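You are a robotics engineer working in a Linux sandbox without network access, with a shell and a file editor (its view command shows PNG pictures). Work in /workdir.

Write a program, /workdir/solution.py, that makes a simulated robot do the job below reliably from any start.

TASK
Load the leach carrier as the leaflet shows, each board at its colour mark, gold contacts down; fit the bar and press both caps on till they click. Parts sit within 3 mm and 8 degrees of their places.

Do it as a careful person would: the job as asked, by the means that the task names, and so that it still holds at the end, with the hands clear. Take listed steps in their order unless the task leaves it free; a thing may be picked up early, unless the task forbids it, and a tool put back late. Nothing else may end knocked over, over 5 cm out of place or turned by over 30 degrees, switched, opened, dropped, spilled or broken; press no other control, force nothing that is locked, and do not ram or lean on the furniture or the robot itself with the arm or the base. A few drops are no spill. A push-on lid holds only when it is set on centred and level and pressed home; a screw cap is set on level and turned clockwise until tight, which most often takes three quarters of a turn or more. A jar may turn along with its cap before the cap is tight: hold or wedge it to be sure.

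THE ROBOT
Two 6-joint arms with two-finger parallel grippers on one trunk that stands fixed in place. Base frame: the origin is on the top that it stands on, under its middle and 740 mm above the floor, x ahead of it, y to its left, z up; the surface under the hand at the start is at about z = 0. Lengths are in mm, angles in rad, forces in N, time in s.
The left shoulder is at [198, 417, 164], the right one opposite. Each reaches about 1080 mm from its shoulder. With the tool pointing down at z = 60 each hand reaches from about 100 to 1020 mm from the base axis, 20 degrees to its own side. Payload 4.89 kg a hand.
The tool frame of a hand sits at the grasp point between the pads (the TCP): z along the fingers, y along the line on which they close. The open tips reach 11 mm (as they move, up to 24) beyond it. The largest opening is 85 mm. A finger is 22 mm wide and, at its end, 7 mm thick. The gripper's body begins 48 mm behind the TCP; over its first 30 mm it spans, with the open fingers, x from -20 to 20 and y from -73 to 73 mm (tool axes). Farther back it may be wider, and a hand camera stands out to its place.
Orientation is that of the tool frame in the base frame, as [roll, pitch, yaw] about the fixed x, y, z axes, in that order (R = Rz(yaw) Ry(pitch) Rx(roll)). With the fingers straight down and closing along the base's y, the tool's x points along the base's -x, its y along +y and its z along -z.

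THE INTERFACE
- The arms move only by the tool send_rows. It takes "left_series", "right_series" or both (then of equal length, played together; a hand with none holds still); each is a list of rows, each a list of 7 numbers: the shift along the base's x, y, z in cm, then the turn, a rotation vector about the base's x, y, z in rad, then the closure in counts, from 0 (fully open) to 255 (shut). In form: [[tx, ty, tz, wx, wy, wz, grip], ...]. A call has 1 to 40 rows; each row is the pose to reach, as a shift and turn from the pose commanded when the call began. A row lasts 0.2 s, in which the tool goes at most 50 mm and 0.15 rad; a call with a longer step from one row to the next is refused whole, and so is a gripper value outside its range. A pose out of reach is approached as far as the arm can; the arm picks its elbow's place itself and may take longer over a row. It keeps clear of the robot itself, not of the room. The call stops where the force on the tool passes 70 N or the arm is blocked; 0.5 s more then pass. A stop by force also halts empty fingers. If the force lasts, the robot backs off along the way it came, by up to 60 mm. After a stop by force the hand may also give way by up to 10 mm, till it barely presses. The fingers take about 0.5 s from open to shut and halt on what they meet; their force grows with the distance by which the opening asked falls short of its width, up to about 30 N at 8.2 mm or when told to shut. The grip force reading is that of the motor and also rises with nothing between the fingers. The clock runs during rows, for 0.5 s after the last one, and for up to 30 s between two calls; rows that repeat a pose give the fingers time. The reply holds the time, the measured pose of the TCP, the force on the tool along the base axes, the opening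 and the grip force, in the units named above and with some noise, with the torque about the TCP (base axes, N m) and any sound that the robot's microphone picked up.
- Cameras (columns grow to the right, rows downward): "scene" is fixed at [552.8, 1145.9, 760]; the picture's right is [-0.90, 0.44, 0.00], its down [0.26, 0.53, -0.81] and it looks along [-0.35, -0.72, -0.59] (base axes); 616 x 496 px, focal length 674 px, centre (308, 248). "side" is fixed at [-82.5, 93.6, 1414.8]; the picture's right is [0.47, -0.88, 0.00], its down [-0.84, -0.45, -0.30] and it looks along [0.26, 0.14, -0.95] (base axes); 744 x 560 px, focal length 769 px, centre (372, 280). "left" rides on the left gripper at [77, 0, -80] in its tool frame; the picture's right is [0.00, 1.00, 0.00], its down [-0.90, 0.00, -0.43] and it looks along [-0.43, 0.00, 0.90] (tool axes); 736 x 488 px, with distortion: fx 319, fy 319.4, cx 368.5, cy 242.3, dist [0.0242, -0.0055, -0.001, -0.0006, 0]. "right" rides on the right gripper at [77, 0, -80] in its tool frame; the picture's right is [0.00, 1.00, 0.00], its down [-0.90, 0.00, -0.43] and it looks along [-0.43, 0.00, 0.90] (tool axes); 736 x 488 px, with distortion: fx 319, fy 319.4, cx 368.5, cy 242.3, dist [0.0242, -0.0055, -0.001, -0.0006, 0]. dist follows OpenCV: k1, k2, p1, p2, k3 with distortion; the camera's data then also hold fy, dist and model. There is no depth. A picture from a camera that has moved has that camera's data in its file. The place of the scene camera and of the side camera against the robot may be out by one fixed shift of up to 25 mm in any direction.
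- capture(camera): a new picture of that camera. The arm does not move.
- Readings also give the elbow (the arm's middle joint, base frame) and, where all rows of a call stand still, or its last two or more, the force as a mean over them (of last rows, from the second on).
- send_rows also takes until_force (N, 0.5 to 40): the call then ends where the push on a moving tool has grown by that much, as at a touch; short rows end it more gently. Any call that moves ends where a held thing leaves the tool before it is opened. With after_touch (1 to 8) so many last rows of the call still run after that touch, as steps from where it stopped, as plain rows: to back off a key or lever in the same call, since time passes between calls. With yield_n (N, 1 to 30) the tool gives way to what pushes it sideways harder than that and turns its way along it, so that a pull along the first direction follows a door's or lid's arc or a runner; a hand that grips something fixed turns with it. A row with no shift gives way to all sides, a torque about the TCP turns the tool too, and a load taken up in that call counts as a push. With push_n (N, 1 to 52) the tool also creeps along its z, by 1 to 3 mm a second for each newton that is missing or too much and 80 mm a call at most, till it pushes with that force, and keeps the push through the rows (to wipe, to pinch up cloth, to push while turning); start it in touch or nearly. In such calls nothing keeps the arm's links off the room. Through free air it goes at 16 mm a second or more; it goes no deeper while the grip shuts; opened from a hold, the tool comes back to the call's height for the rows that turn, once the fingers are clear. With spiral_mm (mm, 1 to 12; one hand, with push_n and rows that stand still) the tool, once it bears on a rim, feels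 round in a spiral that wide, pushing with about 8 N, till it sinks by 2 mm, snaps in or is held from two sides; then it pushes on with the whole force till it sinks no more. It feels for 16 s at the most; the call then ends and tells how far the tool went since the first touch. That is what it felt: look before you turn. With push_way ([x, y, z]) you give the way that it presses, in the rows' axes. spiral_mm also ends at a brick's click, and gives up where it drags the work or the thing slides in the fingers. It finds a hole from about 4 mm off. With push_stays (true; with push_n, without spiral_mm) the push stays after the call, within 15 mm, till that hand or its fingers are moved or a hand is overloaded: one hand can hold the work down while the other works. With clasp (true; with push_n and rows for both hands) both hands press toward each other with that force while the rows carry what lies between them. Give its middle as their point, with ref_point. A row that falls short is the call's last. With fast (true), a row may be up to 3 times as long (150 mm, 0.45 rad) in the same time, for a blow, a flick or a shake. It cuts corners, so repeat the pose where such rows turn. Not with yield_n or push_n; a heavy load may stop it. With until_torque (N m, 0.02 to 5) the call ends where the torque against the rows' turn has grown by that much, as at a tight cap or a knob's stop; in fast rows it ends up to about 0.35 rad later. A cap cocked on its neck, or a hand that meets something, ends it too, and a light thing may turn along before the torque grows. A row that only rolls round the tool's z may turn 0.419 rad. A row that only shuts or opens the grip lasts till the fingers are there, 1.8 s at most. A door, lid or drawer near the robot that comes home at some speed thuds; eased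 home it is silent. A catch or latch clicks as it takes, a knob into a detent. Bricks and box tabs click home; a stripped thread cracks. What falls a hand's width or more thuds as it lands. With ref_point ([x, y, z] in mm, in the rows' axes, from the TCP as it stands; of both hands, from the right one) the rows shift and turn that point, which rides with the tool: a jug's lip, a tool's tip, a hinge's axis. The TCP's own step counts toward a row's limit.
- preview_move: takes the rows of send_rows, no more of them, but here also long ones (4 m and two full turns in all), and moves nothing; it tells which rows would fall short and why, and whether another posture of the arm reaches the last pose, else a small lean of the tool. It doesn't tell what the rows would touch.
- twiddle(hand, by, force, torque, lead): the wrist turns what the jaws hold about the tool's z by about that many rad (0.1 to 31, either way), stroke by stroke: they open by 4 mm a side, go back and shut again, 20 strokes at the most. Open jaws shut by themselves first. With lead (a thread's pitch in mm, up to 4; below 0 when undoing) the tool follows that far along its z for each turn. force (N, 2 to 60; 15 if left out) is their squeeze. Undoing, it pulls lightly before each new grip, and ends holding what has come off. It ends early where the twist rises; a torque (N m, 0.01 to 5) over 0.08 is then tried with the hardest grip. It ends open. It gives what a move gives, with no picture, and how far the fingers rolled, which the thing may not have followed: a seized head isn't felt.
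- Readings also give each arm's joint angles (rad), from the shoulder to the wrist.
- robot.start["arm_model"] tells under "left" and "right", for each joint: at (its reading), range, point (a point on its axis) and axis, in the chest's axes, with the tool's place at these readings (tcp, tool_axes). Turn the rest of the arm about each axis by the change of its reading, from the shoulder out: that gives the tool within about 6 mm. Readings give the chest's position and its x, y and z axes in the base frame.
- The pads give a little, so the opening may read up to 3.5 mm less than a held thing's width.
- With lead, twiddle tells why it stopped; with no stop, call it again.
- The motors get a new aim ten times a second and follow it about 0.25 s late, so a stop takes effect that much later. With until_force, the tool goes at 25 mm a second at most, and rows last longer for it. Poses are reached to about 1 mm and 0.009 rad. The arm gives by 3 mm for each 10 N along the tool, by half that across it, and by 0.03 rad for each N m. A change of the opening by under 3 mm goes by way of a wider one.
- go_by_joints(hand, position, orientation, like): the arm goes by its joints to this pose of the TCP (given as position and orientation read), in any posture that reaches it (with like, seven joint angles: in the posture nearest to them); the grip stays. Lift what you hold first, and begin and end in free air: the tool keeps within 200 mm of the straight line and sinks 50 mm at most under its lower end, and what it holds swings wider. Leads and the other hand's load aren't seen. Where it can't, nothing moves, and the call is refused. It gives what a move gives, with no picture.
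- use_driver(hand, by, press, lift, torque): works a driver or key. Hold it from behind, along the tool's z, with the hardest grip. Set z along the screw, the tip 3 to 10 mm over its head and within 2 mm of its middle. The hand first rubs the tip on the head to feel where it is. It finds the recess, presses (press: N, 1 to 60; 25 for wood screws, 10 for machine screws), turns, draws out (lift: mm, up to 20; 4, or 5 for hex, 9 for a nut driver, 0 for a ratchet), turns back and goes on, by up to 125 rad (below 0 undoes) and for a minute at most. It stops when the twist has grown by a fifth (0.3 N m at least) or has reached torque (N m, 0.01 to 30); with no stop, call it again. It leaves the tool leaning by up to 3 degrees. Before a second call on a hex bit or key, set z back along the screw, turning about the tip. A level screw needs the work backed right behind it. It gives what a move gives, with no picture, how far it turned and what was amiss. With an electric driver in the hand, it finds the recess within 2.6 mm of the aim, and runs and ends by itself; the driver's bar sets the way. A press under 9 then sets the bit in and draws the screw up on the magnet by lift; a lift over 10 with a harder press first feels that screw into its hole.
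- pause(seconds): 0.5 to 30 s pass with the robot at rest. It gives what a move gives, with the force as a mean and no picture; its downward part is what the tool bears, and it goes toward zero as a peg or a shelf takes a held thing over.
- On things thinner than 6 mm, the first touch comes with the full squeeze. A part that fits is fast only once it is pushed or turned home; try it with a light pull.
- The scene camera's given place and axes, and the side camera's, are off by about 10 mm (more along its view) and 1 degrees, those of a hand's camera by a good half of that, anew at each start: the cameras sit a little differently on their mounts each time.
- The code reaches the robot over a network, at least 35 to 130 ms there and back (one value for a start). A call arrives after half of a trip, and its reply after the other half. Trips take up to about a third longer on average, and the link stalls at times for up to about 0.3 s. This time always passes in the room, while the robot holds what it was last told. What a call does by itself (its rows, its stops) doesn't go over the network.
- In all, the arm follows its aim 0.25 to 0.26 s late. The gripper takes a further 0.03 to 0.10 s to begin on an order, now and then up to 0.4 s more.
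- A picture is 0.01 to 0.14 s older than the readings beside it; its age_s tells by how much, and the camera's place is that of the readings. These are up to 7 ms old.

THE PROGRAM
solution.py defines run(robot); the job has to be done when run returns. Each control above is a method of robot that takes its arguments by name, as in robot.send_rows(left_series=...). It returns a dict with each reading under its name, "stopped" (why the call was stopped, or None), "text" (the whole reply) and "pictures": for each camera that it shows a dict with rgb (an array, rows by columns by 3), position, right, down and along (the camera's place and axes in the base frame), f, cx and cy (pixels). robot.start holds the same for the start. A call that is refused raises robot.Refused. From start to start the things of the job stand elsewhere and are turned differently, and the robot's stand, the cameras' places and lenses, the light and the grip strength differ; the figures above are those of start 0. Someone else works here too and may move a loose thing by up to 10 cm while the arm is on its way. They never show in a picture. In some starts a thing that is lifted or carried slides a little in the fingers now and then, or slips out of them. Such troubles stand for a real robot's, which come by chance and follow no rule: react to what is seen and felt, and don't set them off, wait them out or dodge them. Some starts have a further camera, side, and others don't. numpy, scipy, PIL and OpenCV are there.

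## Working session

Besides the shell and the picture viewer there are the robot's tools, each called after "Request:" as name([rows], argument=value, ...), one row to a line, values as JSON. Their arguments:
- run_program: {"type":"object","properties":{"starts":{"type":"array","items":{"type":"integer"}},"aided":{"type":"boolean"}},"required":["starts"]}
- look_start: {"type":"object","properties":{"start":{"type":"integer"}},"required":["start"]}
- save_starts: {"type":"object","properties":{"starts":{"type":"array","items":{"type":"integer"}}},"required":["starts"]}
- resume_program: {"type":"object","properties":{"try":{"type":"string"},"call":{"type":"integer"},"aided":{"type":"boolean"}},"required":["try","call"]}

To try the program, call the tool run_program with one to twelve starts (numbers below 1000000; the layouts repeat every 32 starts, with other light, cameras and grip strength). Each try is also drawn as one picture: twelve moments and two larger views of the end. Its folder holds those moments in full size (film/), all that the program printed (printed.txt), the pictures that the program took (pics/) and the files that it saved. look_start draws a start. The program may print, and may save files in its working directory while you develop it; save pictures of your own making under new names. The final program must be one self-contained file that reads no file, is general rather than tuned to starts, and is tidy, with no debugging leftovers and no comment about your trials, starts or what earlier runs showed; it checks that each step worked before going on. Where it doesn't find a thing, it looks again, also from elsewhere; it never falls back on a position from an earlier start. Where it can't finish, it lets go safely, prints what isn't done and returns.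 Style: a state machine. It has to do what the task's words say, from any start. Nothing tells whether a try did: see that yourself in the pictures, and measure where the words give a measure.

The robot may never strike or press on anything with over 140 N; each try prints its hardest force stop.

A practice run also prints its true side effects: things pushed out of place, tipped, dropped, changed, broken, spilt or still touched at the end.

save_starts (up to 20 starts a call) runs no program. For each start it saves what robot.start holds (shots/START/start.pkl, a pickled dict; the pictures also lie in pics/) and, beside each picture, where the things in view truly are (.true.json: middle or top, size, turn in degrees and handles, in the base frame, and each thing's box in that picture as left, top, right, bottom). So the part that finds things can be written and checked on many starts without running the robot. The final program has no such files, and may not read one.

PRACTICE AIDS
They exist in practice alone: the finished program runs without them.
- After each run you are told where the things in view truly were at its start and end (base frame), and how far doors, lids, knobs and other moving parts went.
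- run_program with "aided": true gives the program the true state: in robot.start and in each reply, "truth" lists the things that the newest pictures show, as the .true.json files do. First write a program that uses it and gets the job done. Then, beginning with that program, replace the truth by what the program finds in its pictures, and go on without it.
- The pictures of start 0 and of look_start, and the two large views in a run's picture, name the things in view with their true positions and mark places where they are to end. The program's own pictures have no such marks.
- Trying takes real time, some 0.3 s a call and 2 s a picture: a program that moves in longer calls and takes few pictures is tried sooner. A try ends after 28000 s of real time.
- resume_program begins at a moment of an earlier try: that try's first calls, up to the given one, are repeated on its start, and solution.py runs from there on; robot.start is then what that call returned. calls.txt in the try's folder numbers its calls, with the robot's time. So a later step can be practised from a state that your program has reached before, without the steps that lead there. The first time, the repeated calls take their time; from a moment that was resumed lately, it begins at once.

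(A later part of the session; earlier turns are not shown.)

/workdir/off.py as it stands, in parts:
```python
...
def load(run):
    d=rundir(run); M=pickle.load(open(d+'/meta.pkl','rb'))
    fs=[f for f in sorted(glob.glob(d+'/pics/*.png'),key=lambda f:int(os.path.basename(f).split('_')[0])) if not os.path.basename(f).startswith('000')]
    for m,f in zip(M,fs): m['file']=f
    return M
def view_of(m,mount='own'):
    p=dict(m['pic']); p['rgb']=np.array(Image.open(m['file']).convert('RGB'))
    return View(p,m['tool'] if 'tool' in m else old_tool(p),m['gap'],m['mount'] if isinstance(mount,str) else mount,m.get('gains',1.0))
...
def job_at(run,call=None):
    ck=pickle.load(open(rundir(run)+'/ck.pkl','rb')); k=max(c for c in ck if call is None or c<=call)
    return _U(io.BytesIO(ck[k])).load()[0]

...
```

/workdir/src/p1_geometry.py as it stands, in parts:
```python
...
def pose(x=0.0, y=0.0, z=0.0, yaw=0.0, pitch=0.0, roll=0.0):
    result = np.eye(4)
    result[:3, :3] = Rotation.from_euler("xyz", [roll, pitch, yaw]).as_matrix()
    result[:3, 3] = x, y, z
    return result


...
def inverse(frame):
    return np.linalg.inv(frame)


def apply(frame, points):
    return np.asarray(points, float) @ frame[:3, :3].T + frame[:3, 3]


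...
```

```bash
cd /workdir && sed -n 1,480p src/p6_job.py
```

```text
# ---------------------------------------------------------------------------------------------
# The state machine

class State(Enum):
    SURVEY = auto()
    CALIBRATE = auto()
    READ_MARKS = auto()
    READ_RACKS = auto()
    CHOOSE_BOARD = auto()
    PICK_BOARD = auto()
    INSERT_BOARD = auto()
    CHECK_BOARD = auto()
    RESEAT_BOARD = auto()
    FIND_STRAY = auto()
    PINCH_STRAY = auto()
    RIGHT_STRAY = auto()
    DRAG_STRAY = auto()
    LIFT_STRAY = auto()
    PASS_STRAY = auto()
    SEEK_BAR = auto()
    FIND_BAR = auto()
    PICK_BAR = auto()
    LIFT_BAR = auto()
    PASS_BAR = auto()
    FIT_BAR = auto()
    CHECK_BAR = auto()
    SEEK_CAP = auto()
    PICK_CAP = auto()
    FIT_CAP = auto()
    PRESS_CAP = auto()
    SET_DOWN = auto()
    WITHDRAW = auto()
    GIVE_UP = auto()
    END = auto()


CARRYING = (State.INSERT_BOARD, State.PASS_STRAY, State.PASS_BAR, State.FIT_BAR, State.FIT_CAP)
MOST_VISITS = 12


class Job:
    """What is known of the bench, and one method for each state, which gives the next state.

    Every board is either in a filled berth or among the strays; one in the fingers is a stray too.
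    """

    def __init__(self, robot):
        self.hands = [Hand(robot, "left"), Hand(robot, "right")]
        self.hand = self.hands[0]
        self.carrier = new_carrier(np.eye(4))
        self.racks, self.strays = [], []
        self.bare_posts = [-POST_X, POST_X]
        self.visits = Counter()     # states entered since the last part was put in its place
        self.tried = []             # tool poses at which a part has been tried since then
        self.transfer = self.stray = self.post = self.lean = None
        self.held = None        # the pose of the held part in the tool's frame
        self.height = None      # how far the board just let go stands above its seat
        self.evidence = 0.0     # how clearly the marks show that the carrier's x points to its red end
        self.ground = None      # the bench round a stray board or a cap, seen from above
        self.bar = None         # the frame at which the bar was last known to be
        self.cap = None         # the rough place of the cap that is next

    @property
    def trays(self):
        return [self.carrier, *self.racks]

    @property
    def holder(self):
        return next((hand for hand in self.hands if hand.holding), None)

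    @property
    def partner(self):
        """The hand that is not at work."""
        return next(hand for hand in self.hands if hand is not self.hand)

    def boards(self, colour):
        return [berth for rack in self.racks for berth in rack.berths if berth.filled and berth.colour == colour]

    def gaps(self, colour):
        return [berth for berth in self.carrier.berths if not berth.filled and berth.colour == colour]

    def undone(self):
        steps = [f"{len(self.gaps(colour))} {colour} board(s)" for colour in LOADING_ORDER if self.gaps(colour)]
        if not self.carrier.bar_fitted:
            steps.append("the bar")
        if self.bare_posts:
            steps.append(f"{len(self.bare_posts)} cap(s)")
        return steps

    def note_progress(self):
        self.visits.clear()
        self.tried.clear()

    # Choosing hands and poses

    def use(self, hand):
        """Puts this hand to work and the other out of its way."""
        self.hand = hand
        self.partner.park()
        return hand

    def easiest(self, tools, hands=None, cost=lambda tool: 0.0):
        """The easiest of these tool poses that a hand can reach; that hand is put to work."""
        options = [(hand.effort(tool) + cost(tool) + 1.5 * (hand is not self.hand), hand, tool)
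                   for hand in hands or self.hands for tool in tools if hand.strain(tool) < TOO_STRAINED]
        for _, hand, tool in sorted(options, key=lambda option: option[0])[:12]:
            if self.use(hand).route(tool):
                return tool
        raise Trouble("no hand reaches a part")

    def repeats(self, tool):
        """How often the fingers have been tried at about this place and this way round."""
        return sum(distance(apply(tool, FINGERTIPS), apply(other, FINGERTIPS)) < 10 and abs(tool[:3, 1] @ other[:3, 1]) > 0.8
                   for other in self.tried)

    def approach_stray(self, tools, gap):
        """Brings a hand above the best of these tool poses at the stray board, and gives that pose."""
        def cost(tool):
            crowding = 1 - self.clear_share(apply(tool, FINGER_PRINTS))
            return distance(apply(tool, FINGERTIPS), self.stray.centre) / 10 + 20 * crowding + 6 * self.repeats(tool)
        tool = self.easiest(tools, cost=cost)
        self.tried.append(tool)
        self.hand.travel(raised(tool, HOVER), gap)
        return tool

    def plan(self, source, targets, grasps):
        """The easiest transfer that a hand can really make; that hand is put to work."""
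        rankings = [rank_transfers(hand, source, targets, grasps) for hand in self.hands]
        for ranking in sorted(filter(None, rankings), key=lambda r: r[0][0] + 1.5 * (r[0][1].hand is not self.hand)):
            hand, verdicts = self.use(ranking[0][1].hand), {}
            for cost, transfer in ranking:
                for place in (transfer.source, transfer.target):
                    key = place, transfer.grasp.tobytes()
                    if key not in verdicts and len(verdicts) < 30:
                        verdicts[key] = bool(hand.route(raised(place.frame @ transfer.grasp, -2.0)))
                    if not verdicts.get(key):
                        break
                else:
                    trace_log("PLAN", transfer.hand.name, transfer.source.colour, np.round(transfer.source.frame[:2, 3]), "->", transfer.target.x, transfer.target.y, "cost", round(cost, 1), "grasp", np.round(transfer.grasp[:3, 3]), np.round(transfer.grasp[0, 2], 2))  #DBG
                    return transfer
        raise Trouble(f"no hand can bring a {source.colour} board to the carrier")

    # Looking about

    def views(self, poses, hands=None, most=4):
        """Pictures from the easiest of these tool poses, by the hand at work first."""
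        for hand in hands or sorted(self.hands, key=lambda h: h is not self.hand):
            costs = [hand.effort(tool) + 0.15 * k for k, tool in enumerate(poses)]
            for k in np.argsort(costs)[:most]:
                if costs[k] < TOO_STRAINED and self.use(hand).try_travel(poses[k], FULL_GAP):
                    yield hand.look()

    def overviews(self):
        """Pictures of the whole bench, each from another place."""
        yield from self.views([PARK["left"]], self.hands[:1])
        for spot, yaw in (((330, 300, 0), -1.0), ((330, -60, 0), 0.8), ((300, 120, 0), 0.0)):
            yield from itertools.islice(self.views([viewpoint(spot, yaw + turn, 520, 0.2) for turn in (0, 0.5, -0.5)]), 1)

    def views_over(self, point, height, yaw=0.0):
        """Pictures from straight above a point, facing along yaw or against it if that is easy."""
        turns = np.radians([0, 180, 25, -25, 155, -155, 55, -55, 125, -125, 90, -90])
        return self.views([viewpoint(point, yaw + turn, height, 0.1) for turn in turns], most=3)

    def views_around(self, point, yaw):
        """One picture from above a point and one from either side of the line that runs along yaw."""
        views = list(itertools.islice(self.views_over(point, 230, yaw), 1))
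        for side in (1, -1):
            poses = [viewpoint(point, yaw + side * np.pi / 2 + turn, 215, 0.42) for turn in (0, 0.4, -0.4, 0.8, -0.8)]
            views += itertools.islice(self.views(poses), 1)
        return views

    def search(self, last, places, locate):
        """The frame of a part that was last at this frame, looked for at these places and then round the
        first of them; or None. locate gives it, or None, from the views of one place."""
        yaw, searched = np.arctan2(last[1, 0], last[0, 0]), []
        places = [*places, *places[0] + 130.0 * circle(5)]
        while places:
            place = np.array([*places.pop(0)[:2], TRAY_TOP])
            if all(distance(place, other) > 50 for other in searched):
                searched.append(place)
                views = self.views_around(place, yaw)
                frame = locate(views, place) if views else None
                if frame is None:
                    continue
                if any(distance(frame[:3, 3], other) <= 50 for other in searched):
                    self.ground = TopView(views[0], 0.0, around(place, 220), 3.0)
                    return frame
                places.insert(0, frame[:3, 3])
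                yaw = np.arctan2(frame[1, 0], frame[0, 0])
        for tray in self.trays:
            self.relocate(tray)
        return None

    def relocate(self, tray):
        """Looks for a tray round its last place, and tells whether it was found."""
        if not tray.blocks():
            return False
        others = [other for other in self.trays if other is not tray]
        for view in self.views_over(tray.centre, 290 if tray.is_carrier else 230, heading(tray.frame) + np.pi / 2):
            if tray.is_carrier:
                rough = spot_carrier(view, tray, tray.centre, 120)
                frame = None if rough is None else fit_carrier(view, tray, rough, 8.0)
            else:
                frame = spot_boards(view, tray, tray.centre, 120, others)
            if frame is not None:
                tray.frame = frame
                return True
        return False

    def sight_carrier(self, view):
        """Brings the carrier's frame up to date, looking again from above if this view is not enough for that.
        Tells whether the hand at work can go on from this view."""
        hand, before = self.hand, self.carrier.frame
        frame = fit_carrier(view, self.carrier, before)
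        if frame is not None:
            self.carrier.frame = frame
            return True
        if not self.relocate(self.carrier):
            raise Trouble("the carrier is lost from sight")
        ends = [(-POST_X, 0.0, 0.0), (POST_X, 0.0, 0.0)]
        return np.abs(apply(before, ends) - apply(self.carrier.frame, ends)).max() < 3.0 and self.use(hand).try_travel(view.tool)

    # States: finding the carrier and the boards

    def survey(self):
        for view in self.overviews():
            frame = spot_carrier(view, self.carrier, BENCH_MIDDLE, 230)
            if frame is not None:
                self.carrier.frame = frame
                return State.CALIBRATE
        raise Trouble("the carrier is nowhere to be seen")

    def calibrate(self):
        carrier, self.evidence = self.carrier, 0.0
        for hand in sorted(self.hands, key=lambda h: h is not self.hand):
            views = []
            for quarter, (aside, height, lean) in enumerate(2 * [(100, 300, 0.15), (0, 175, 0.6)]):
                yaw = heading(carrier.frame) + quarter * np.pi / 2
                poses = [viewpoint(apply(carrier.frame @ pose(yaw=quarter * np.pi / 2), (0, share * aside, TRAY_TOP)),
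                                   yaw + turn, height + more, lean + leaning)
                         for share in (1, 0)
                         for more, leaning in ((0, 0), (20, 0.25), (50, -0.3)) for turn in (0, 0.3, -0.3)]
                views += itertools.islice(self.views(poses, [hand]), 1)
            result = calibrate_camera(views, carrier)
            if result is None:
                raise Trouble(f"the {hand.name} camera could not be calibrated")
            hand.mount, carrier.frame = result
            hand.gains = hand.gains * white_balance(views, carrier)
            self.evidence += sum(mark_evidence(view, carrier) for view in views)
        return State.READ_MARKS

    def read_marks(self):
        """Tells the carrier's red end from its green one, by the marks on one of its long sides."""
        carrier = self.carrier
        for side in (1, -1):
            poses = [viewpoint(apply(carrier.frame, (0.0, side * TRAY_HALF_WIDTH, 9.0)),
                               heading(carrier.frame) - side * np.pi / 2 + turn, height, lean)
                     for turn in (0, 0.5, -0.5, 0.9, -0.9, 1.2, -1.2) for height, lean in ((200, 0.6), (260, 0.75))]
            views = self.views(poses, most=3)
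            while abs(self.evidence) < 0.5 and (view := next(views, None)):
                if self.sight_carrier(view):
                    self.evidence += mark_evidence(view, carrier)
        trace_log("marks", self.evidence)  #DBG
        if abs(self.evidence) < 0.5:
            raise Trouble("the carrier's colour marks cannot be read")
        if self.evidence < 0:
            carrier.frame = carrier.frame @ HALF_TURN
        return State.READ_RACKS

    def read_racks(self):
        self.racks = []
        for overview in self.overviews():
            for middle in spot_racks(overview, self.carrier):
                if not any(rack.covers(middle, 20.0) for rack in self.racks):
                    self.add_rack(middle)
            if all(len(self.boards(colour)) >= len(self.gaps(colour)) for colour in LOADING_ORDER):
                return State.CHOOSE_BOARD
        raise Trouble("not all boards were found")

    def add_rack(self, middle):
        rack = next(filter(None, (identify_rack(view, middle) for view in self.views_over(middle, 190))), None)
        if rack is None:
            return
        poses = [viewpoint(rack.centre + (0, 0, BOARD_TOP), heading(rack.frame) + turn, 200, lean)
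                 for lean in (0.55, 0.7) for turn in (0, np.pi, 0.4, -0.4, np.pi + 0.4, np.pi - 0.4)]
        for view in self.views(poses):
            berths = read_rack(view, rack)
            if berths:
                rack.berths = berths
                trace_log("RACK", np.round(rack.centre, 1), round(np.degrees(heading(rack.frame)), 1), [(b.colour[0], b.chips, b.filled) for b in rack.berths])  #DBG
                self.racks.append(rack)
                return

    # States: loading the boards

    def choose_board(self):
        colour = next((colour for colour in LOADING_ORDER if self.gaps(colour)), None)
        if colour is None:
            return State.SEEK_BAR
        self.stray = next((stray for stray in self.strays if stray.colour == colour), None)
        if self.stray:
            return State.FIND_STRAY
        # The board that is farthest from the right arm has the fewest berths to choose from.
        source = max(self.boards(colour), key=lambda berth: distance(berth.frame[:3, 3], ARM_BASE["right"]))
        self.transfer = self.plan(source, self.gaps(colour), board_grasps(source.length))
        return State.PICK_BOARD

    def vacate(self, berth):
        """Counts a berth's board among the strays from now on."""
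        berth.filled = False
        self.strays.append(Stray(berth.colour, berth.frame))
        return self.strays[-1]

    def fill(self, berth, stray):
        berth.filled = True
        self.strays.remove(stray)

    def take(self, frame, grasp, gap, thickness, top=0.0):
        """Pinches the part that stands at this frame, with its top at this z, and notes how it is held."""
        depth = top - apply(grasp, FINGERTIPS)[2]
        self.hand.pinch(frame @ grasp, gap, -(depth + 5.0) * frame[:3, 2], thickness, (1.5, 0.7, 2.0))
        along, _, height = apply(inverse(self.hand.tool @ inverse(grasp)), frame[:3, 3])
        self.held = inverse(grasp) @ pose(along, 0.0, height)

    def pick_board(self):
        hand, source, grasp = self.hand, self.transfer.source, self.transfer.grasp
        hand.travel(raised(source.frame @ grasp, HOVER), LOOKING_GAP)
        view = hand.look()
        board = standing_board(view, source)
        if board is None or not rack_matches(view, source.tray):
            before = source.frame
            self.relocate(source.tray)
            if distance(before[:3, 3], source.frame[:3, 3]) > 3.0 or self.visits[State.PICK_BOARD] == 1:
                return State.CHOOSE_BOARD
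            if board is None:
                self.vacate(source)
                return State.CHOOSE_BOARD
            self.use(hand).travel(view.tool, LOOKING_GAP)
        self.take(board, grasp, PICK_GAP, FACE_PINCH)
        # The pinch sets the board upright, and the light rack follows.
        across = (inverse(source.frame) @ hand.tool @ self.held)[1, 3]
        source.tray.frame = shifted(source.tray.frame, across * source.frame[:3, 1])
        self.stray = self.vacate(source)
        hand.rise()
        return State.INSERT_BOARD

    def backdrops(self):
        """Tool poses from which the held board's end stands out against a plain strip of the carrier."""
        carrier, target = self.carrier, self.transfer.target
        taken = [berth.x for berth in carrier.berths if berth.filled]
        strips = [*(carrier.slot_xs[1:] - CARRIER_PITCH / 2), -120.0, 120.0]
        for x in sorted(strips, key=lambda x: abs(x - target.x) + 300 * any(abs(x - t) < 15 for t in taken)):
            board = shifted(target.frame, (x - target.x) * carrier.frame[:3, 0] + (0, 0, HOVER))
            eye = apply(inverse(board), self.hand.eye_at(board @ inverse(self.held)))
            yield board @ pose(y=0.4 * eye[1]) @ inverse(self.held)

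    def insert_board(self):
        hand, target, shifts = self.use(self.holder), self.transfer.target, []
        for tool in itertools.islice((tool for tool in self.backdrops() if hand.try_travel(tool)), 4):
            view = hand.look()
            if not self.sight_carrier(view):
                return State.INSERT_BOARD
            shift = held_board_shift(view, view.tool @ self.held, target.length)
            trace_log("end shift", shift and round(shift, 1))  #DBG
            if shift is not None:
                if abs(shift) < 3.5 or any(abs(shift - other) < 1.5 for other in shifts):
                    self.held = self.held @ pose(shift)
                    break
                shifts.append(shift)
        seat, foot = target.frame @ inverse(self.held), apply(self.held, (0, 0, -BOARD_HEIGHT))
        entry = (TRAY_TOP + 1.5 if target.colour == "yellow" else STOP_TOP + 2.0) - SLOT_FLOOR
        hand.travel(raised(seat, HOVER))
        for height, step, room in ((18.0, 4.0, (1.0, 1.0, 2.5)), (entry, 2.0, (0.3, 0.9, 0.9))):
            if hand.feel_down(seat[2, 3] + height + 1.0, 3.0, step):
                break
            hand.settle(raised(seat, height), foot, room)
        if hand.tool[2, 3] > seat[2, 3] + 18.0:
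            raise Trouble("something is in the way of a board")
        if not carrier_in_place(hand.look(), self.carrier, 2.5) and self.visits[State.INSERT_BOARD] < 4:
            raise Trouble("the carrier has moved")
        hand.set_gap(RELEASE_GAP)
        self.stray.frame = target.frame
        return State.CHECK_BOARD

    def board_height(self, along):
        """How far the board's top edge stands above its seat, felt that far along from the grasp."""
        target = self.transfer.target
        height = self.hand.touch(target.frame @ pose(along) @ self.transfer.grasp, BOARD_TOP)
        if height is None or not -2.5 < height < 10.5:
            raise Trouble("a board is not in its slot")
        return height

    def check_board(self):
        self.height = self.board_height(0.0)
        if self.height > 0.9:
            return State.RESEAT_BOARD if self.visits[State.RESEAT_BOARD] < 3 else State.FIND_STRAY
        self.fill(self.transfer.target, self.stray)
        self.note_progress()
        self.hand.rise()
        return State.CHOOSE_BOARD

    def reseat_board(self):
        """Draws a board that rests on a stop toward its lower end."""
        hand, target, grasp = self.hand, self.transfer.target, self.transfer.grasp
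        along = -np.sign(grasp[0, 3] or 1.0) * min(30.0, 0.25 * target.length)
        slope = (self.board_height(along) - self.height) / along
        hand.move(raised(hand.tool, 10.0))
        tool = target.frame @ grasp
        tool = raised(tool, BOARD_TOP + self.height - 8.5 - apply(tool, FINGERTIPS)[2])
        hand.pinch(tool, 12.0, (0.0, 0.0, -18.0), FACE_PINCH)
        hand.feel(-np.sign(slope) * 9.0 * target.frame[:3, 0] + (0, 0, 0.5), 2.5, 0.7)
        hand.set_gap(RELEASE_GAP)
        return State.CHECK_BOARD

    # States: a board that has fallen

    def find_stray(self):
        stray = self.stray
        places = [stray.centre, self.transfer.source.frame[:3, 3], self.transfer.target.frame[:3, 3]]
        frame = self.search(stray.frame, places, lambda views, place: locate_board(views, stray.colour, self.trays, place, 110.0))
        if frame is None:
            raise Trouble(f"a {stray.colour} board is nowhere to be seen")
        stray.frame = turned_like(frame, stray.frame)
        return self.next_for_stray()

    def next_for_stray(self):
        """The state that suits the way in which the stray board stands or lies."""
        stray, trays = self.stray, self.trays
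        berth = berth_under(stray, trays)
        if berth and not berth.tray.is_carrier:
            self.fill(berth, stray)
            return State.CHOOSE_BOARD
        if berth and self.visits[State.RESEAT_BOARD] < 3 and self.visits[State.CHECK_BOARD] < 5:
            self.transfer = self.plan(berth, [berth], board_grasps(berth.length))
            self.hand.travel(raised(berth.frame @ self.transfer.grasp, HOVER), 0.0)
            return State.CHECK_BOARD
        if prop_of(stray, trays):
            return State.RIGHT_STRAY
        if stray_grasps(stray, trays)[1]:
            return State.PINCH_STRAY
        lying = lying_frame(stray, trays)
        patient = self.visits[State.LIFT_STRAY] < 2 + self.visits[State.DRAG_STRAY]
        return State.LIFT_STRAY if lying is not None and patient and self.edge_grasps(lying) else State.DRAG_STRAY

    def edge_grasps(self, lying):
        """The edge grasps on the stray board, if it lay at this frame, that are easy for some hand."""
        return [tool for tool in edge_grasps(lying, self.stray.length, self.trays)
                if min(hand.effort(tool) for hand in self.hands) < EASY]

    def pinch_stray(self):
        """Takes a board that still stands, more or less."""
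        stray = self.stray
        gap, grasps = stray_grasps(stray, self.trays)
        self.transfer = self.plan(stray, self.gaps(stray.colour), grasps)
        hand, grasp = self.hand, self.transfer.grasp
        hand.travel(stray.frame @ pose(z=HOVER) @ grasp, LOOKING_GAP)
        board = standing_board(hand.look(), stray)
        self.take(stray.frame if board is None else board, grasp, gap, FACE_PINCH)
        hand.rise()
        return State.INSERT_BOARD

    def right_stray(self):
        """Borrows the board on which the stray leans, pushes the stray upright with it and puts it back."""
        stray, prop = self.stray, prop_of(self.stray, self.trays)
        along, across, _ = apply(inverse(prop.frame), stray.centre)
        along = np.clip(along, 12 - prop.length / 2, prop.length / 2 - 12)
        tools = [prop.frame @ pose(along + offset, yaw=yaw) @ tool_pose(0.0, 0.0, tip_reach(0.0) - PROP_DEPTH)
                 for offset in (0.0, 30.0, -30.0) for yaw in (0.0, np.pi) if abs(along + offset) < prop.length / 2 - 11]
        tool = self.easiest([tool for tool in tools if not prop.tray.is_carrier or clears_posts(tool, prop.tray)],
                            cost=lambda tool: distance(tool[:3, 3], stray.centre) / 10)
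        hand, grasp = self.hand, inverse(prop.frame) @ tool
        hand.travel(raised(tool, HOVER), LOOKING_GAP)
        board = standing_board(hand.look(), prop)
        self.take(prop.frame if board is None else board, grasp, 14.0, FACE_PINCH)
        self.stray = self.vacate(prop)
        gripped = hand.tool
        clear = raised(gripped, TRAY_TOP + 2.0 - SLOT_FLOOR)
        hand.move(clear)
```

```bash
cd /workdir && sed -n 480,830p src/p6_job.py; cat dev_tail.py; cat e6.py m1.py; cat off.py; cat t26.py
```

```text
        hand.move(clear)
        hand.feel(np.sign(across) * (prop.tray.pitch - 2.0) * prop.frame[:3, 1] + (0, 0, 14.0), 3.0)
        hand.move(raised(clear, 14.0))
        hand.settle(clear, apply(self.held, (0, 0, -BOARD_HEIGHT)), (0.4, 0.9, 0.9))
        hand.feel_down(gripped[2, 3] + 1.0, 2.0)
        hand.set_gap(RELEASE_GAP)
        height = hand.touch(gripped, BOARD_TOP)
        if height is not None and abs(height) < (0.9 if prop.tray.is_carrier else 4.0):
            self.fill(prop, self.stray)
        hand.rise()
        return State.CHOOSE_BOARD

    def clear_share(self, points):
        """The share of these points that lies on a tray, on the stray board or on the bare bench."""
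        own = np.abs(apply(inverse(self.stray.frame), points)[:, 0]) < self.stray.length / 2 + 5
        own &= np.linalg.norm(np.cross(points - self.stray.centre, self.stray.frame[:3, 0]), axis=1) < 22
        return np.mean(own | (ground_level(points, self.trays) > 0) | (self.ground.pick(self.ground.bareness(), points) > 0))

    def drag_stray(self):
        """Draws a fallen board to where it lies flat and free, with the fingertips pressed on it."""
        stray, trays = self.stray, self.trays
        lying = lying_frame(stray, trays)
        shifts = drags(lying, stray.length, trays, self.edge_grasps, self.clear_share) if lying is not None else []
        shifts = shifts[:3] + slides(stray)
        shift = shifts[(self.visits[State.DRAG_STRAY] - 1) // 2 % len(shifts)]
        tool, hand = self.approach_stray(pressing_tools(stray, trays), 0.0), self.hand
        trace_log("DRAG", np.round(shift))  #DBG
        if not hand.feel_down(tool[2, 3] - 12.0, 3.0, 3.0):
            raise Trouble("the fingertips missed a fallen board")
        hand.wipe(shift, 4.0)
        stray.frame = shifted(stray.frame, shift)
        hand.rise()
        for rack in self.racks:
            if rack.covers(stray.centre, 60.0):
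                self.relocate(rack)
        return State.FIND_STRAY

    def lift_stray(self):
        """Takes a board that lies flat by its long edges."""
        stray = self.stray
        lying = lying_frame(stray, self.trays)
        tool, hand = self.approach_stray(self.edge_grasps(lying), EDGE_GAP), self.hand
        if not hand.feel_down(tool[2, 3] + 10.0, 3.0, 4.0):
            hand.settle(raised(tool, 8.0), FINGERTIPS, (1.5, 1.0, 2.0))
            hand.feel_down(tool[2, 3] - 3.0, 2.0, 1.0)
        if hand.tool[2, 3] > tool[2, 3] + 1.5:
            raise Trouble("the fingers met something beside a fallen board")
        hand.grasp(BOARD_HEIGHT - 1.4, BOARD_HEIGHT + 2.0, BOARD_HEIGHT - 2.7)
        flat = inverse(hand.tool) @ raised(lying, 1.0)
        flat[1, 3] = 0.0
        self.held = flat
        hand.rise()
        view = hand.look()
        side = contacts_side(view, view.tool @ flat, stray.length)
        self.held = flat @ pose(roll=side * np.pi / 2) @ pose(z=BOARD_HEIGHT / 2)
        return State.PASS_STRAY

    def hand_over(self, options, thickness, top=0.0):
        """Passes the held part to the other hand in the easiest way. Each option gives a cost for the
        taking hand, the part's frame and a grasp; the index of the one that was used is given back."""
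        giver, grip, retreat = self.use(self.holder), inverse(self.held), pose(z=-HOVER)
        taker, above = self.partner, pose(z=HOVER)
        costs = [cost + giver.effort(frame @ grip) + giver.effort(frame @ grip @ retreat) for cost, frame, _ in options]
        for index in np.argsort(costs)[:12]:
            _, frame, grasp = options[index]
            if giver.try_travel(frame @ grip) and taker.can_pass([frame @ above @ grasp, frame @ grasp], unwind=True):
                break
        else:
            raise Trouble("the hands cannot meet")
        trace_log("HANDOVER", giver.name, np.round(frame[:3, 3]), np.round(grasp[:3, 3]), round(costs[index], 1))  #DBG
        frame, self.hand = giver.tool @ self.held, taker
        taker.travel(frame @ above @ grasp, LOOKING_GAP)
        taker.look()  #DBG
        try:
            self.take(frame, grasp, thickness[1] + 18.0, thickness, top)
        except Trouble:
            taker.move(frame @ above @ grasp)
            raise
        taker.picked_at = tool_pose(*giver.picked_at[:3, 3], heading(giver.picked_at))
        giver.set_gap(giver.gap + 15.0)
        giver.move(giver.tool @ retreat, slack=2 * HOVER)
        return index

    def pass_stray(self):
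        """Passes a board that is held by its edges to the other hand, which takes it by its faces."""
        giver, colour = self.use(self.holder), self.stray.colour
        side = apply(inverse(self.held), FINGERTIPS)[0]
        grasps = [(cost, grasp) for cost, grasp in board_grasps(self.stray.length)
                  if cost < 1 and (side - grasp[0, 3]) * np.sign(side) > HANDS_APART]
        ranked = [entry for frame in handover_frames(giver, self.held)
                  for entry in rank_transfers(self.partner, Stray(colour, frame), self.gaps(colour), grasps)[:2]]
        index = self.hand_over([(cost, transfer.source.frame, transfer.grasp) for cost, transfer in ranked], FACE_PINCH)
        self.transfer = ranked[index][1]
        return State.INSERT_BOARD

    # States: the bar

    def bar_seats(self, grasp):
        return [self.carrier.frame @ pose(z=POST_SHOULDER, yaw=yaw) @ grasp for yaw in (0.0, np.pi)]

    def seek_bar(self):
        for view in self.overviews():
            frame = spot_bar(view, self.trays)
            if frame is not None:
                self.bar = frame
                return State.PICK_BAR
        self.relocate(self.carrier)
        return State.FIND_BAR

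    def find_bar(self):
        """Looks from nearby for a bar that has fallen or been moved."""
        last = self.carrier.frame if self.bar is None else self.bar
        frame = self.search(last, [last[:3, 3], self.carrier.centre], lambda views, place: locate_bar(views, self.trays, place, 110.0))
        if frame is None:
            return State.SEEK_BAR
        self.bar = frame
        on_carrier = inverse(self.carrier.frame) @ frame
        if np.all(np.abs(on_carrier[:3, 3] - (0, 0, POST_SHOULDER)) < (8.0, 6.0, 4.0)) and abs(on_carrier[0, 0]) > 0.999:
            return State.CHECK_BAR
        return State.PICK_BAR if frame[2, 2] > 0.7 else State.LIFT_BAR

    def draw_bar_back(self):
        """Lifts the bar to where it can turn without sweeping the leaflet."""
        hand = self.hand
        hand.rise(SAFE_HEIGHT + 20)
        if hand.tool[0, 3] > TURNING_X:
            hand.try_travel(shifted(hand.tool, (TURNING_X - hand.tool[0, 3], 0.0, 0.0)))

    def pick_bar(self):
        hands = [hand for hand in self.hands if min(map(hand.strain, self.bar_seats(BAR_GRASP))) < STRAINED]
        bar = self.easiest([self.bar @ BAR_GRASP, self.bar @ HALF_TURN @ BAR_GRASP], hands) @ inverse(BAR_GRASP)
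        self.hand.travel(raised(bar @ pose(-40.0) @ BAR_GRASP, 70.0), FULL_GAP)
        on_bench = bar[2, 3] < 4.0
        exact = measure_bar(self.hand.look(), pose(*bar[:2, 3], 0.0, heading(bar))) if on_bench else None
        if exact is None and on_bench and self.visits[State.FIND_BAR] < 2:
            raise Trouble("the bar is not where it was")
        self.bar = bar if exact is None else exact
        self.take(self.bar, BAR_GRASP, BAR_GAP, HANDLE_PINCH, HANDLE_TOP)
        self.draw_bar_back()
        return State.FIT_BAR

    def lift_bar(self):
        """Takes a bar that lies on its side by its plate."""
        edge = plate_edge(self.bar)
        options = [(self.bar @ edge @ pose(roll=roll), grasp) for roll in (0.0, 0.2, -0.2) for grasp in PLATE_GRASPS]
        tools = [frame @ grasp for frame, grasp in options]
        tool = self.easiest(tools, cost=lambda tool: 3 * np.hypot(*tool[:2, 2]) + 6 * self.repeats(tool)
                            + 20 * (not fingers_fit(tool, BAR_GAP, self.trays)))
        frame, grasp = next(option for option, other in zip(options, tools) if other is tool)
        self.tried.append(tool)
        self.hand.travel(raised(tool, HOVER), BAR_GAP)
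        self.hand.look()  #DBG
        self.take(frame, grasp, BAR_GAP, PLATE_PINCH)
        self.held = self.held @ inverse(edge)
        self.draw_bar_back()
        return State.PASS_BAR

    def pass_bar(self):
        """Passes a bar that is held by its plate to the other hand, which takes it by its handle."""
        giver, taker = self.use(self.holder), self.partner
        along = -8.0 * np.sign(inverse(self.held)[0, 3])
        grasps = [pose(along, yaw=yaw) @ BAR_GRASP for yaw in (0.0, np.pi)]
        self.hand_over([(taker.effort(frame @ grasp), frame, grasp) for frame in handover_frames(giver, self.held)
                        for grasp in grasps], HANDLE_PINCH, HANDLE_TOP)
        return State.FIT_BAR

    def lower_over_pins(self, seat, slack):
        """Lowers the held part to within slack of its seat, feeling round in ever wider ovals while it
        stays on top of a pin, and in a narrow one if it catches further down."""
        hand, entry = self.hand, PIN_TOP + 10.0 - (seat @ self.held)[2, 3]
        hand.move(raised(seat, entry + 12.0))
        hand.settle(raised(seat, entry), self.held[:3, 3], (0.4, 0.4, 1.5))
        hand.feel_down(seat[2, 3] - 2.0, 5.0, 1.5)
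        for length, width in PIN_OVALS:
            trace_log("LOWERED", length, np.round(hand.tool[:3, 3] - seat[:3, 3], 2), hand.heard_snap)  #DBG
            if hand.tool[2, 3] < seat[2, 3] + (slack if length < 2 else ON_PIN):
                return
            hand.circle_round(seat[:3, 3], length, width, 4.0)
            hand.feel_down(seat[2, 3] - 2.0, 3.0, 1.5)
        if hand.tool[2, 3] > seat[2, 3] + ON_PIN:
            raise Trouble("a part does not go over its pin")

    def fit_bar(self):
        hand = self.use(self.holder)
        tool = self.easiest(self.bar_seats(inverse(self.held)), [hand])
        hand.travel(raised(tool @ pose(45.0), 55.0))
        if not self.sight_carrier(hand.look()):
            return State.FIT_BAR
        seat = turned_like(self.carrier.frame @ pose(z=POST_SHOULDER), tool @ self.held) @ inverse(self.held)
        hand.move(raised(seat, 55.0))
        self.lower_over_pins(seat, 2.5)
        if not carrier_in_place(hand.look(), self.carrier, 7.0) and self.visits[State.FIT_BAR] < 4:
            raise Trouble("the carrier has moved")
        hand.set_gap(BAR_GAP)
        self.bar = hand.tool @ self.held
        return State.CHECK_BAR

    def check_bar(self):
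        tool = self.easiest(self.bar_seats(BAR_GRASP), cost=lambda tool: np.linalg.norm(turn_between(self.hand.tool, tool)))
        if distance(self.hand.tool[:3, 3], tool[:3, 3]) > 12:
            self.hand.travel(raised(tool, HOVER))
        height = self.hand.touch(tool, POST_SHOULDER + HANDLE_TOP)
        self.hand.rise(SAFE_HEIGHT + 20)
        if height is None or abs(height) > 2.0:
            raise Trouble("the bar is not on its posts")
        self.carrier.bar_fitted = True
        self.note_progress()
        return State.SEEK_CAP

    # States: the caps

    def cap_seat(self, post):
        return apply(self.carrier.frame, (post, 0.0, POST_SHOULDER + BAR_THICKNESS))

    def cap_seats(self, post):
        return cap_grasps(self.cap_seat(post), self.lean, heading(self.carrier.frame))

    def seek_cap(self):
        if not self.bare_posts:
            return State.WITHDRAW
        for view in self.overviews():
            places = spot_caps(view, self.trays)[:len(self.bare_posts)]
            if places:
                self.cap = max(places, key=lambda place: distance(place, ARM_BASE["right"]))
                self.ground = TopView(next(self.views_over(self.cap, 330), view), 0.0, around(self.cap, 240), 3.0)
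                return State.PICK_CAP
        raise Trouble("no cap is to be seen")

    def choose_cap_grasp(self):
        """The tool pose at the cap that is clearest of other things; chooses the hand, its lean and the post too."""
        ground = self.ground
        crowded = ground.valid & ~ground.bareness() & ~ground.near(self.cap, 20)
        crowded &= ground_level(ground.points, self.trays) == 0

        def cost(tool):
            crowding = crowded[ground.cells(apply(tool, GRIPPER_HULL))].mean()
            return 60 * crowding + 20 * (not fingers_fit(tool, CAP_GAP, self.trays)) + 8 * self.repeats(tool)

        for self.lean in CAP_LEANS:
            strains = {(hand, post): min(map(hand.strain, self.cap_seats(post))) for hand in self.hands
                       for post in self.bare_posts}
            hands = [hand for hand in self.hands if any(strains[hand, post] < STRAINED for post in self.bare_posts)]
            with suppress(Trouble):
                tool = self.easiest(cap_grasps(self.cap, self.lean), hands, cost)
                self.post = min(self.bare_posts, key=lambda post: strains[self.hand, post])
                trace_log("CAP GRASP", self.hand.name, self.lean, round(np.degrees(heading(tool))), round(cost(tool), 1), round(self.hand.effort(tool), 1))  #DBG
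                return tool
        raise Trouble("no hand can bring a cap to a post")

    def pick_cap(self):
        tool, hand = self.choose_cap_grasp(), self.hand
        self.tried.append(tool)
        hand.travel(raised(tool, 70.0), 60.0)
        exact = measure_cap(hand.look(), self.cap)
        if exact is None:
            raise Trouble("a cap is not where it was")
        hand.pinch(shifted(tool, exact - self.cap), CAP_GAP, (0.0, 0.0, -18.0), CAP_PINCH, (0.6, 1.0, 2.0))
        self.held = pose(*apply(inverse(hand.tool), exact) * (1, 0, 1))
        hand.rise(SAFE_HEIGHT + 20)
        return State.FIT_CAP

    def fit_cap(self):
        hand = self.use(self.holder)
        tool = self.easiest(self.cap_seats(self.post), [hand])
        hand.travel(raised(tool, 50.0))
        if not self.sight_carrier(hand.look()):
            return State.FIT_CAP
        seat = shifted(tool, self.cap_seat(self.post) - apply(tool, self.held[:3, 3]))
        hand.heard_snap = False
        self.lower_over_pins(seat, ON_PIN)
        if not hand.heard_snap:
            hand.feel_down(seat[2, 3] - 10.0, 20.0, 1.0)
        trace_log("CAP", np.round(hand.tool[:3, 3] - seat[:3, 3], 2), hand.heard_snap)  #DBG
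        hand.set_gap(CAP_GAP)
        return State.PRESS_CAP

    def press_cap(self):
        """Feels for the cap's top, and presses on it unless the cap has clicked already."""
        hand, seat = self.hand, self.cap_seat(self.post)
        height = hand.touch(shifted(hand.tool, (seat - hand.tool[:3, 3]) * (1, 1, 0)), seat[2] + CAP_HEIGHT)
        if height is not None and height > -2.5 and not hand.heard_snap:
            hand.feel_down(hand.tool[2, 3] - 16.0, 35.0, 1.0)
        hand.rise(SAFE_HEIGHT + 20)
        if height is None or not hand.heard_snap:
            raise Trouble("a cap has not clicked")
        self.bare_posts.remove(self.post)
        self.note_progress()
        return State.SEEK_CAP

    # States: ending, and what follows trouble

    def withdraw(self):
        for hand in self.hands:
            hand.park()
        return State.END

    def put_back(self):
        """Sets the held part down where it was picked up, or else straight below the hand."""
        hand = self.use(self.holder)
        hand.try_travel(raised(hand.picked_at, HOVER))
        hand.feel_down(0.0, 3.0, 3.0)
        hand.set_gap(hand.gap + 6.0)
        hand.rise(SAFE_HEIGHT + 20)

    def set_down(self):
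        """Starts afresh with a part that does not go over its pin the way it is held."""
        self.put_back()
        return State.SEEK_CAP if self.carrier.bar_fitted else State.SEEK_BAR

    def give_up(self):
        if self.holder:
            self.put_back()
        return State.WITHDRAW

    def recover(self, state, trouble):
        """The state to go on with after trouble in this one."""
        if state in (State.GIVE_UP, State.WITHDRAW):
            return State.END
        loading = not all(berth.filled for berth in self.carrier.berths)
        if isinstance(trouble, Dropped) and loading:
            self.stray.frame = trouble.tool @ self.held
        elif isinstance(trouble, Dropped) and not self.carrier.bar_fitted:
            self.bar = trouble.tool @ self.held
        if self.holder and state in CARRYING:
            return State.SET_DOWN if state in (State.FIT_BAR, State.FIT_CAP) and self.visits[state] % 3 == 0 else state
        if self.holder:
            self.holder.set_gap(self.holder.gap + 4.0)
        if state in (State.SURVEY, State.CALIBRATE, State.READ_MARKS):
            return State.SURVEY
        if state is State.READ_RACKS:
            return State.READ_RACKS
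        return State.CHOOSE_BOARD if loading else State.SEEK_CAP if self.carrier.bar_fitted else State.FIND_BAR


def run(robot):
    job, state = Job(robot), State.SURVEY
    job, state = resume(robot, job, state)  #DBG
    while state is not State.END:
        checkpoint(job, state)  #DBG
        job.visits[state] += 1
        if job.visits[state] > MOST_VISITS:
            state = State.GIVE_UP
        try:
            state = getattr(job, state.name.lower())()
        except (Trouble, robot.Refused) as trouble:
            print(f"{state.name}: {trouble}")
            trace_log("TROUBLE", state.name, repr(trouble))  #DBG
            state = job.recover(state, trouble)
    print("Not done: " + ", ".join(job.undone()) if job.undone() else "The carrier is loaded and closed.")


# ---- dev only ----
import time as _time, pickle as _pickle, traceback as _tb, sys as _sys
np.set_printoptions(precision=3, suppress=True, linewidth=200, legacy='1.25')
_log = open('log.txt', 'w')
_D = dict(clock=0.0, truth={}, n=0, meta=[], t0=_time.time())
def trace_log(*a): print('%7.1f' % _D['clock'], *a, file=_log, flush=True)
class _Proxy:
    def __init__(s, r):
        s._r = r; s.start = dict(r.start); s.Refused = r.Refused; s.start['pictures'] = {'left': None, 'right': None, **r.start['pictures']}
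    def __getattr__(s, name):
        f = getattr(s._r, name)
        def call(**kw):
            _D['n'] += 1
            if _D['n'] > _D.get('cap', 1600): raise SystemError('call cap')
            try: r = f(**kw)
            except s.Refused as e:
                trace_log('#%d' % _D['n'], name, 'REFUSED', str(e)[:200]); raise
            _D['clock'] = r.get('clock', _D['clock'])
            if name == 'capture':
                pic = r['pictures'][kw['camera']]
                fr = _sys._getframe(1); names = []; hand = fr.f_locals.get('self')
                while fr and len(names) < 4: names.append(fr.f_code.co_name); fr = fr.f_back
                k = len(_D['meta'])
                _D['meta'].append(dict(k=k, call=_D['n'], by=names, hand=kw['camera'], gap=getattr(hand, 'gap', 85), mount=getattr(hand, 'mount', None), gains=getattr(hand, 'gains', 1.0), tool=getattr(hand, 'tool', None), truth=r.get('truth'), pic={a: b for a, b in pic.items() if a != 'rgb'}))
                _pickle.dump(_D['meta'], open('meta.pkl', 'wb'))
                _D['truth'] = r.get('truth')
                trace_log('#%d' % _D['n'], 'PIC', k, kw['camera'], names[1:3])
                job = _D.get('job')
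                if r.get('truth') and names[1] in ('insert_board', 'pick_board'):
                    T = _D['meta'][-1]['tool']; F = T @ job.held if names[1] == 'insert_board' else job.transfer.source.frame
                    q = min(r['truth'], key=lambda q: np.linalg.norm(apply(inverse(F), q['centre']) - (0, 0, -15)))
                    trace_log('TRUE', names[1][:4], (apply(inverse(F), q['centre']) + (0, 0, 15)).round(1), q['tilt'])
            elif name == 'preview_move':
                if 'fall short' in r['text']: trace_log('#%d' % _D['n'], 'preview', r['text'][:170])
            else:
                h = 'left' if 'left_series' in kw else 'right'
                extra = [l for l in r['text'].split('\n') if not l.startswith(('left', 'right', 'chest', 'clock', 'stopped in', 'hardest', 'stops so'))]
                trace_log('#%d' % _D['n'], ' mv', h[0], len(kw.get(h + '_series', [])), r[h + '_position'], 'F', r[h + '_force'], r[h + '_ft_torque'], 'gap', r[h + '_finger_gap'], r[h + '_finger_force'], {k: v for k, v in kw.items() if 'series' not in k} or '', (r['stopped'] or '')[:110], extra or '')
                hd = _sys._getframe(1).f_locals.get('self')
                if r.get('truth') and getattr(hd, 'holding', False):
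                    ro, pi_, ya = r[h + '_orientation']; T = inverse(pose(*r[h + '_position'], ya, pi_, ro))
                    q = min(r['truth'], key=lambda q: np.linalg.norm(apply(T, q['centre']) * (0.3, 2, 1) - (0, 0, 25)))
                    trace_log('INHAND', q['name'][:5], apply(T, q['centre']).round().astype(int), q['tilt'], 'z', q['foot_top_z'][0])
            return r
        return call
def _mk(name): return globals()[name].__new__(globals()[name])
class _P(_pickle.Pickler):
    def persistent_id(s, o):
        if isinstance(o, _Proxy): return ('robot',)
        if isinstance(o, type) and globals().get(o.__name__) is o and o.__module__ == __name__: return ('cls', o.__name__)
        if isinstance(o, State): return ('state', o.name)
        if isinstance(o, dict) and 'rgb' in o: return ('pic',)
        return None
class _U(_pickle.Unpickler):
    def persistent_load(s, k):
        return {'robot': lambda: _D['robot'], 'cls': lambda: globals()[k[1]], 'state': lambda: State[k[1]], 'pic': lambda: None}[k[0]]()
def checkpoint(job, state):
    _D['job'] = job
    trace_log('==', state.name, 'after call', _D['n'])
    _D.setdefault('ck', {})
    import io
    f = io.BytesIO(); _P(f).dump((job, state)); _D['ck'][_D['n']] = f.getvalue()
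    _pickle.dump(_D['ck'], open('ck.pkl', 'wb'))
def restore(robot, path, call):
    import io
    _D['robot'] = robot; _D['n'] = call
    job, state = _U(io.BytesIO(_pickle.load(open(path, 'rb'))[call])).load()
    for h in job.hands:
        h._note(robot.start)
    return job, state
def resume(robot, job, state): return job, state
_run = run
def run(robot):
    try: _run(_Proxy(robot))
    except Exception:
        print(_tb.format_exc()[-900:]); trace_log(_tb.format_exc())
    print('calls', _D['n'], 'pics', len(_D['meta']), 'real %.0f' % (_time.time() - _D['t0']))
# emulated drops (dev only): MODES cycles through kinds of drop for the first pick of each board
_rise=Hand.rise; _ck=checkpoint; _E=dict(k=0,state=None)
def tr(name=None):
    for q in _D['truth'] or []:
        if (q['tilt']>7 or (q['centre'][2] not in (23,24,29) and 'bar' not in q['name'])): trace_log('   T',q['name'][:6],q['centre'],q['yaw'],q['tilt'],q['foot_top_z'])
def checkpoint(job,state):
    _E['job'],_E['state']=job,state
    if state.name.endswith('STRAY') and state is not State.FIND_STRAY: tr()
    _ck(job,state)
def rise(self,height=SAFE_HEIGHT):
    job=_E.get('job')
    if self.holding and not _E.get('busy') and _E['state'] is State.PICK_BOARD and job.visits[State.INSERT_BOARD]==0 and job.visits[State.FIND_STRAY]==0:
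        _E['busy']=True
        rng=_E.setdefault('rng',np.random.default_rng(int(abs(job.carrier.centre[0]))+SEED))
        mode=MODES[_E['k']%len(MODES)]; _E['k']+=1
        src=job.transfer.source; T=self.tool; trace_log('EMULATE',mode,src.colour)
        if mode=='lean':
            nb=[b for b in src.tray.berths if b.filled and abs(abs(b.x-src.x)-22)<1 and abs(b.y-src.y)<40]
            s=np.sign(nb[rng.integers(len(nb))].x-src.x) if nb else rng.choice([-1,1])
            F=src.tray.frame@pose(src.x,0,16.5)
            self.move(raised(T,14)); self.move(raised(F@pose(pitch=0.45*s)@inverse(F)@raised(T,8.5),4.0))
        elif mode=='drop': self.move(raised(T,rng.uniform(25,70))@pose(0,rng.uniform(-4,4),0,0,0,rng.uniform(-.1,.1)))
        elif mode=='bench':
            _rise(self); self.try_travel(tool_pose(*(job.carrier.centre[:2]+(rng.uniform(120,190),rng.uniform(-160,160))),115,rng.uniform(-1,1)))
        elif mode=='carrier':
            _rise(self); self.travel(raised(job.transfer.target.frame@job.transfer.grasp,rng.uniform(40,65))@pose(0,rng.uniform(-10,10),0,rng.uniform(-.1,.1)))
        elif mode=='way':
            _rise(self); st=self.route(raised(job.transfer.target.frame@job.transfer.grasp,68)); P=self._path(st[:-1] or st,42,.13,True)
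            n=int(rng.uniform(.15,.9)*len(P))+1
            self._send(P[:n][:38]); 
        _E['busy']=False
        if mode:
            self.set_gap(14); self.set_gap(0); raise Dropped(self.tool)
    _rise(self,height)
Hand.rise=rise
def resume(robot,job,state):
    return job,state
MODES=[None]*5+['drop','way','lean','drop','way','drop','way','drop','lean']+[None]*9; SEED=1
_D['cap']=1500
import glob,pickle,json,time,sys,os,re
from PIL import Image
def trace_log(*a): print('   ',*a)
for f in sorted(glob.glob('/workdir/src/p*.py')): exec(compile(open(f).read(),f,'exec'))
from vw import grid,crop
np.set_printoptions(precision=3,suppress=True,linewidth=170,legacy='1.25')
def rundir(run):
    run=str(run).split(":"); return glob.glob(f"/workdir/runs/{int(run[0]):03d}_start{run[1] if len(run)>1 else chr(42)}")[0]
def load(run):
    d=rundir(run); M=pickle.load(open(d+'/meta.pkl','rb'))
    fs=[f for f in sorted(glob.glob(d+'/pics/*.png'),key=lambda f:int(os.path.basename(f).split('_')[0])) if not os.path.basename(f).startswith('000')]
    for m,f in zip(M,fs): m['file']=f
    return M
def view_of(m,mount='own'):
    p=dict(m['pic']); p['rgb']=np.array(Image.open(m['file']).convert('RGB'))
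    return View(p,m['tool'] if 'tool' in m else old_tool(p),m['gap'],m['mount'] if isinstance(mount,str) else mount,m.get('gains',1.0))
import io
class _U(pickle.Unpickler):
    def persistent_load(s,k): return {'robot':lambda:None,'cls':lambda:globals()[k[1]],'state':lambda:State[k[1]] if k[1] in State.__members__ else None,'pic':lambda:None}[k[0]]()
def job_at(run,call=None):
    ck=pickle.load(open(rundir(run)+'/ck.pkl','rb')); k=max(c for c in ck if call is None or c<=call)
    return _U(io.BytesIO(ck[k])).load()[0]

def old_tool(p):
    n=pose(*p['position']); n[:3,:3]=Rotation.from_matrix(np.stack([p[k] for k in ("right","down","along")],1)).as_matrix(); return n@inverse(CAMERA_ON_TOOL)
exec(open('off.py').read())
ims=[]
for d in sorted(glob.glob('runs/0*')):
    if int(d[5:8])<int(sys.argv[1]) or not os.path.exists(d+'/meta.pkl'): continue
    run=d[5:8]+':'+d.split('start')[1]; M=load(run)
    for m in M:
        if m['by'][1]=='lift_stray' and 'file' in m:
            ck=pickle.load(open(d+'/ck.pkl','rb')); c=min([c for c in ck if c>=m['call']],default=None)
            try: j=job_at(run,c)
            except Exception: continue
            v=view_of(m); F=v.tool@j.held@pose(z=-15); L=j.stray.length
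            if (F[:3,0]@v.tool[:3,0])<0: F=F@pose(yaw=np.pi)
            pts=apply(F,lattice(np.arange(-45,45,.33),[0],np.arange(-24,24,.33))).reshape(273,-1,3)
            if L>100: pts=pts+ (F[:3,0]*25)
            im=np.clip(v.sample(pts),0,255).astype(np.uint8)[::-1,:,::-1].copy()
            for z in(27,118): cv2.line(im,(z,0),(z,15),(255,255,255))
            cv2.putText(im,run[1:]+' %d'%m['k'],(2,268),0,.45,(0,255,0),1); ims.append(im)
cv2.imwrite('v/a.png',grid(ims[-18:],9)); print(len(ims))
```

```bash
cd /workdir && export OMP_NUM_THREADS=1 OPENBLAS_NUM_THREADS=1 && cat > t27.py <<'EOF'
exec(open('off.py').read())
S=[]
for d in sorted(glob.glob('runs/0*')):
    if int(d[5:8])<20 or not os.path.exists(d+'/meta.pkl'): continue
    run=d[5:8]+':'+d.split('start')[1]; M=load(run)
    for m in M:
        if m['by'][1]=='lift_stray' and 'file' in m:
            ck=pickle.load(open(d+'/ck.pkl','rb')); c=min([c for c in ck if c>=m['call']],default=None)
            try: j=job_at(run,c)
            except Exception: continue
            if j.held is None: continue
            v=view_of(m); F=j.held@pose(z=-15)
            tr=None
            if m['truth']:
                q=min(m['truth'],key=lambda q:np.linalg.norm(np.array(q['centre'])-(v.tool@F)[:3,3])); tr=q
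            S.append(dict(run=run,k=m['k'],m=m,colour=j.stray.colour,held=j.held,truth=tr))
            print(run,m['k'],j.stray.colour,round(m['gap'],1),F[:3,3].round(1),None if tr is None else (apply(inverse(v.tool@F),tr['centre']).round(1),tr['tilt'],tr['yaw'],round(np.degrees(np.arctan2((v.tool@F)[1,0],(v.tool@F)[0,0])))))
pickle.dump(S,open('edge.pkl','wb'))
EOF
python3 t27.py; cat vw.py | head -30
```

```text
027:11 49 green 29.7 [41.9  0.  51.3] (array([ 0.8, -1.8, -1.2]), 90, 4.0, -177)
027:12 29 yellow 29.8 [ 6.9  0.  32.1] (array([ 3.2, -0.3, -0.5]), 90, -89.0, -89)
030:45 27 yellow 30.2 [ 6.7  0.  32.1] (array([1.5, 0.2, 0.8]), 90, -19.0, 162)
033:17 45 blue 29.8 [13.   0.  35.4] None
033:18 73 red 29.9 [42.2  0.  51.8] None
033:19 65 red 29.8 [ 7.2  0.  32.3] None
033:21 44 blue 30.1 [15.3  0.  31.1] None
033:21 57 blue 30.0 [13.   0.  35.4] None
033:23 71 red 30.3 [ 6.7  0.  31.8] None
036:25 26 yellow 29.9 [ 6.3  0.  31.7] None
036:29 43 blue 29.8 [12.6  0.  35.2] None
043:12 47 blue 30.0 [14.2  0.  35.9] (array([ 0.9,  0.4, -0.9]), 90, -11.0, 170)
043:12 71 blue 30.2 [13.3  0.  35.7] (array([0.2, 0.9, 0.1]), 90, -17.0, 163)
043:12 87 blue 30.2 [12.3  0.  35.1] (array([ 0.7, -0.1, -0. ]), 90, 37.0, -143)
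043:12 106 red 29.8 [24.   0.  41.7] (array([-2.3, -0. , -0.8]), 90, -144.0, 37)
043:12 121 red 29.8 [ 6.9  0.  32.1] (array([ 2.4, -0.8,  0.7]), 90, -8.0, 171)
043:21 24 yellow 30.1 [45.8  0.  53.3] (array([ 1.8, -0.5, -1.6]), 90, 17.0, -162)
043:21 54 blue 30.4 [14.8  0.  32. ] (array([ 2. ,  0.2, -0.7]), 90, -3.0, 175)
043:21 86 blue 30.0 [13.6  0.  35.3] (array([ 0.1, -1.1, -0.3]), 91, -123.0, -124)
043:21 145 blue 29.9 [13.5  0.  35.8] (array([ 1.8, -0.1, -0.6]), 90, 21.0, -161)
043:21 156 red 30.1 [ 6.3  0.  32. ] (array([ 1.9, -0. , -0.3]), 90, -6.0, 173)
043:21 174 red 30.5 [ 6.2  0.  31.8] (array([ 1.1,  0.2, -0.1]), 90, 62.0, -120)
043:27 112 blue 29.9 [12.5  0.  35.3] (array([0.9, 0.4, 0.2]), 90, 101.0, -79)
043:27 134 blue 30.0 [13.1  0.  35.5] (array([ 1.7, -0.1,  0.7]), 90, 20.0, -163)
043:30 69 blue 30.3 [13.9  0.  33.5] (array([-3.5, -5.8,  2.1]), 90, 51.0, -134)
043:7 42 blue 30.9 [15.   0.  32.5] (array([ 2.5, -0.1,  2.2]), 90, 7.0, -178)
043:7 50 blue 30.2 [13.8  0.  35.4] (array([2.8, 0.2, 2. ]), 90, -23.0, 153)
043:7 80 blue 30.0 [13.2  0.  35.8] (array([ 1.2, -0.8, -0.8]), 90, 23.0, -157)
import pickle,cv2,numpy as np,sys
def grid(ims,n):
    h=max(i.shape[0] for i in ims); w=max(i.shape[1] for i in ims)
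    ims=[cv2.copyMakeBorder(i,0,h-i.shape[0],0,w-i.shape[1],0) for i in ims]
    while len(ims)%n: ims.append(np.zeros_like(ims[0]))
    return np.vstack([np.hstack(ims[k:k+n]) for k in range(0,len(ims),n)])
def crop(im,x0,y0,x1,y1,s,gain=1):
    return cv2.resize(np.clip(im[y0:y1,x0:x1,::-1].astype(float)*gain,0,255).astype(np.uint8),None,fx=s,fy=s,interpolation=cv2.INTER_CUBIC)
```

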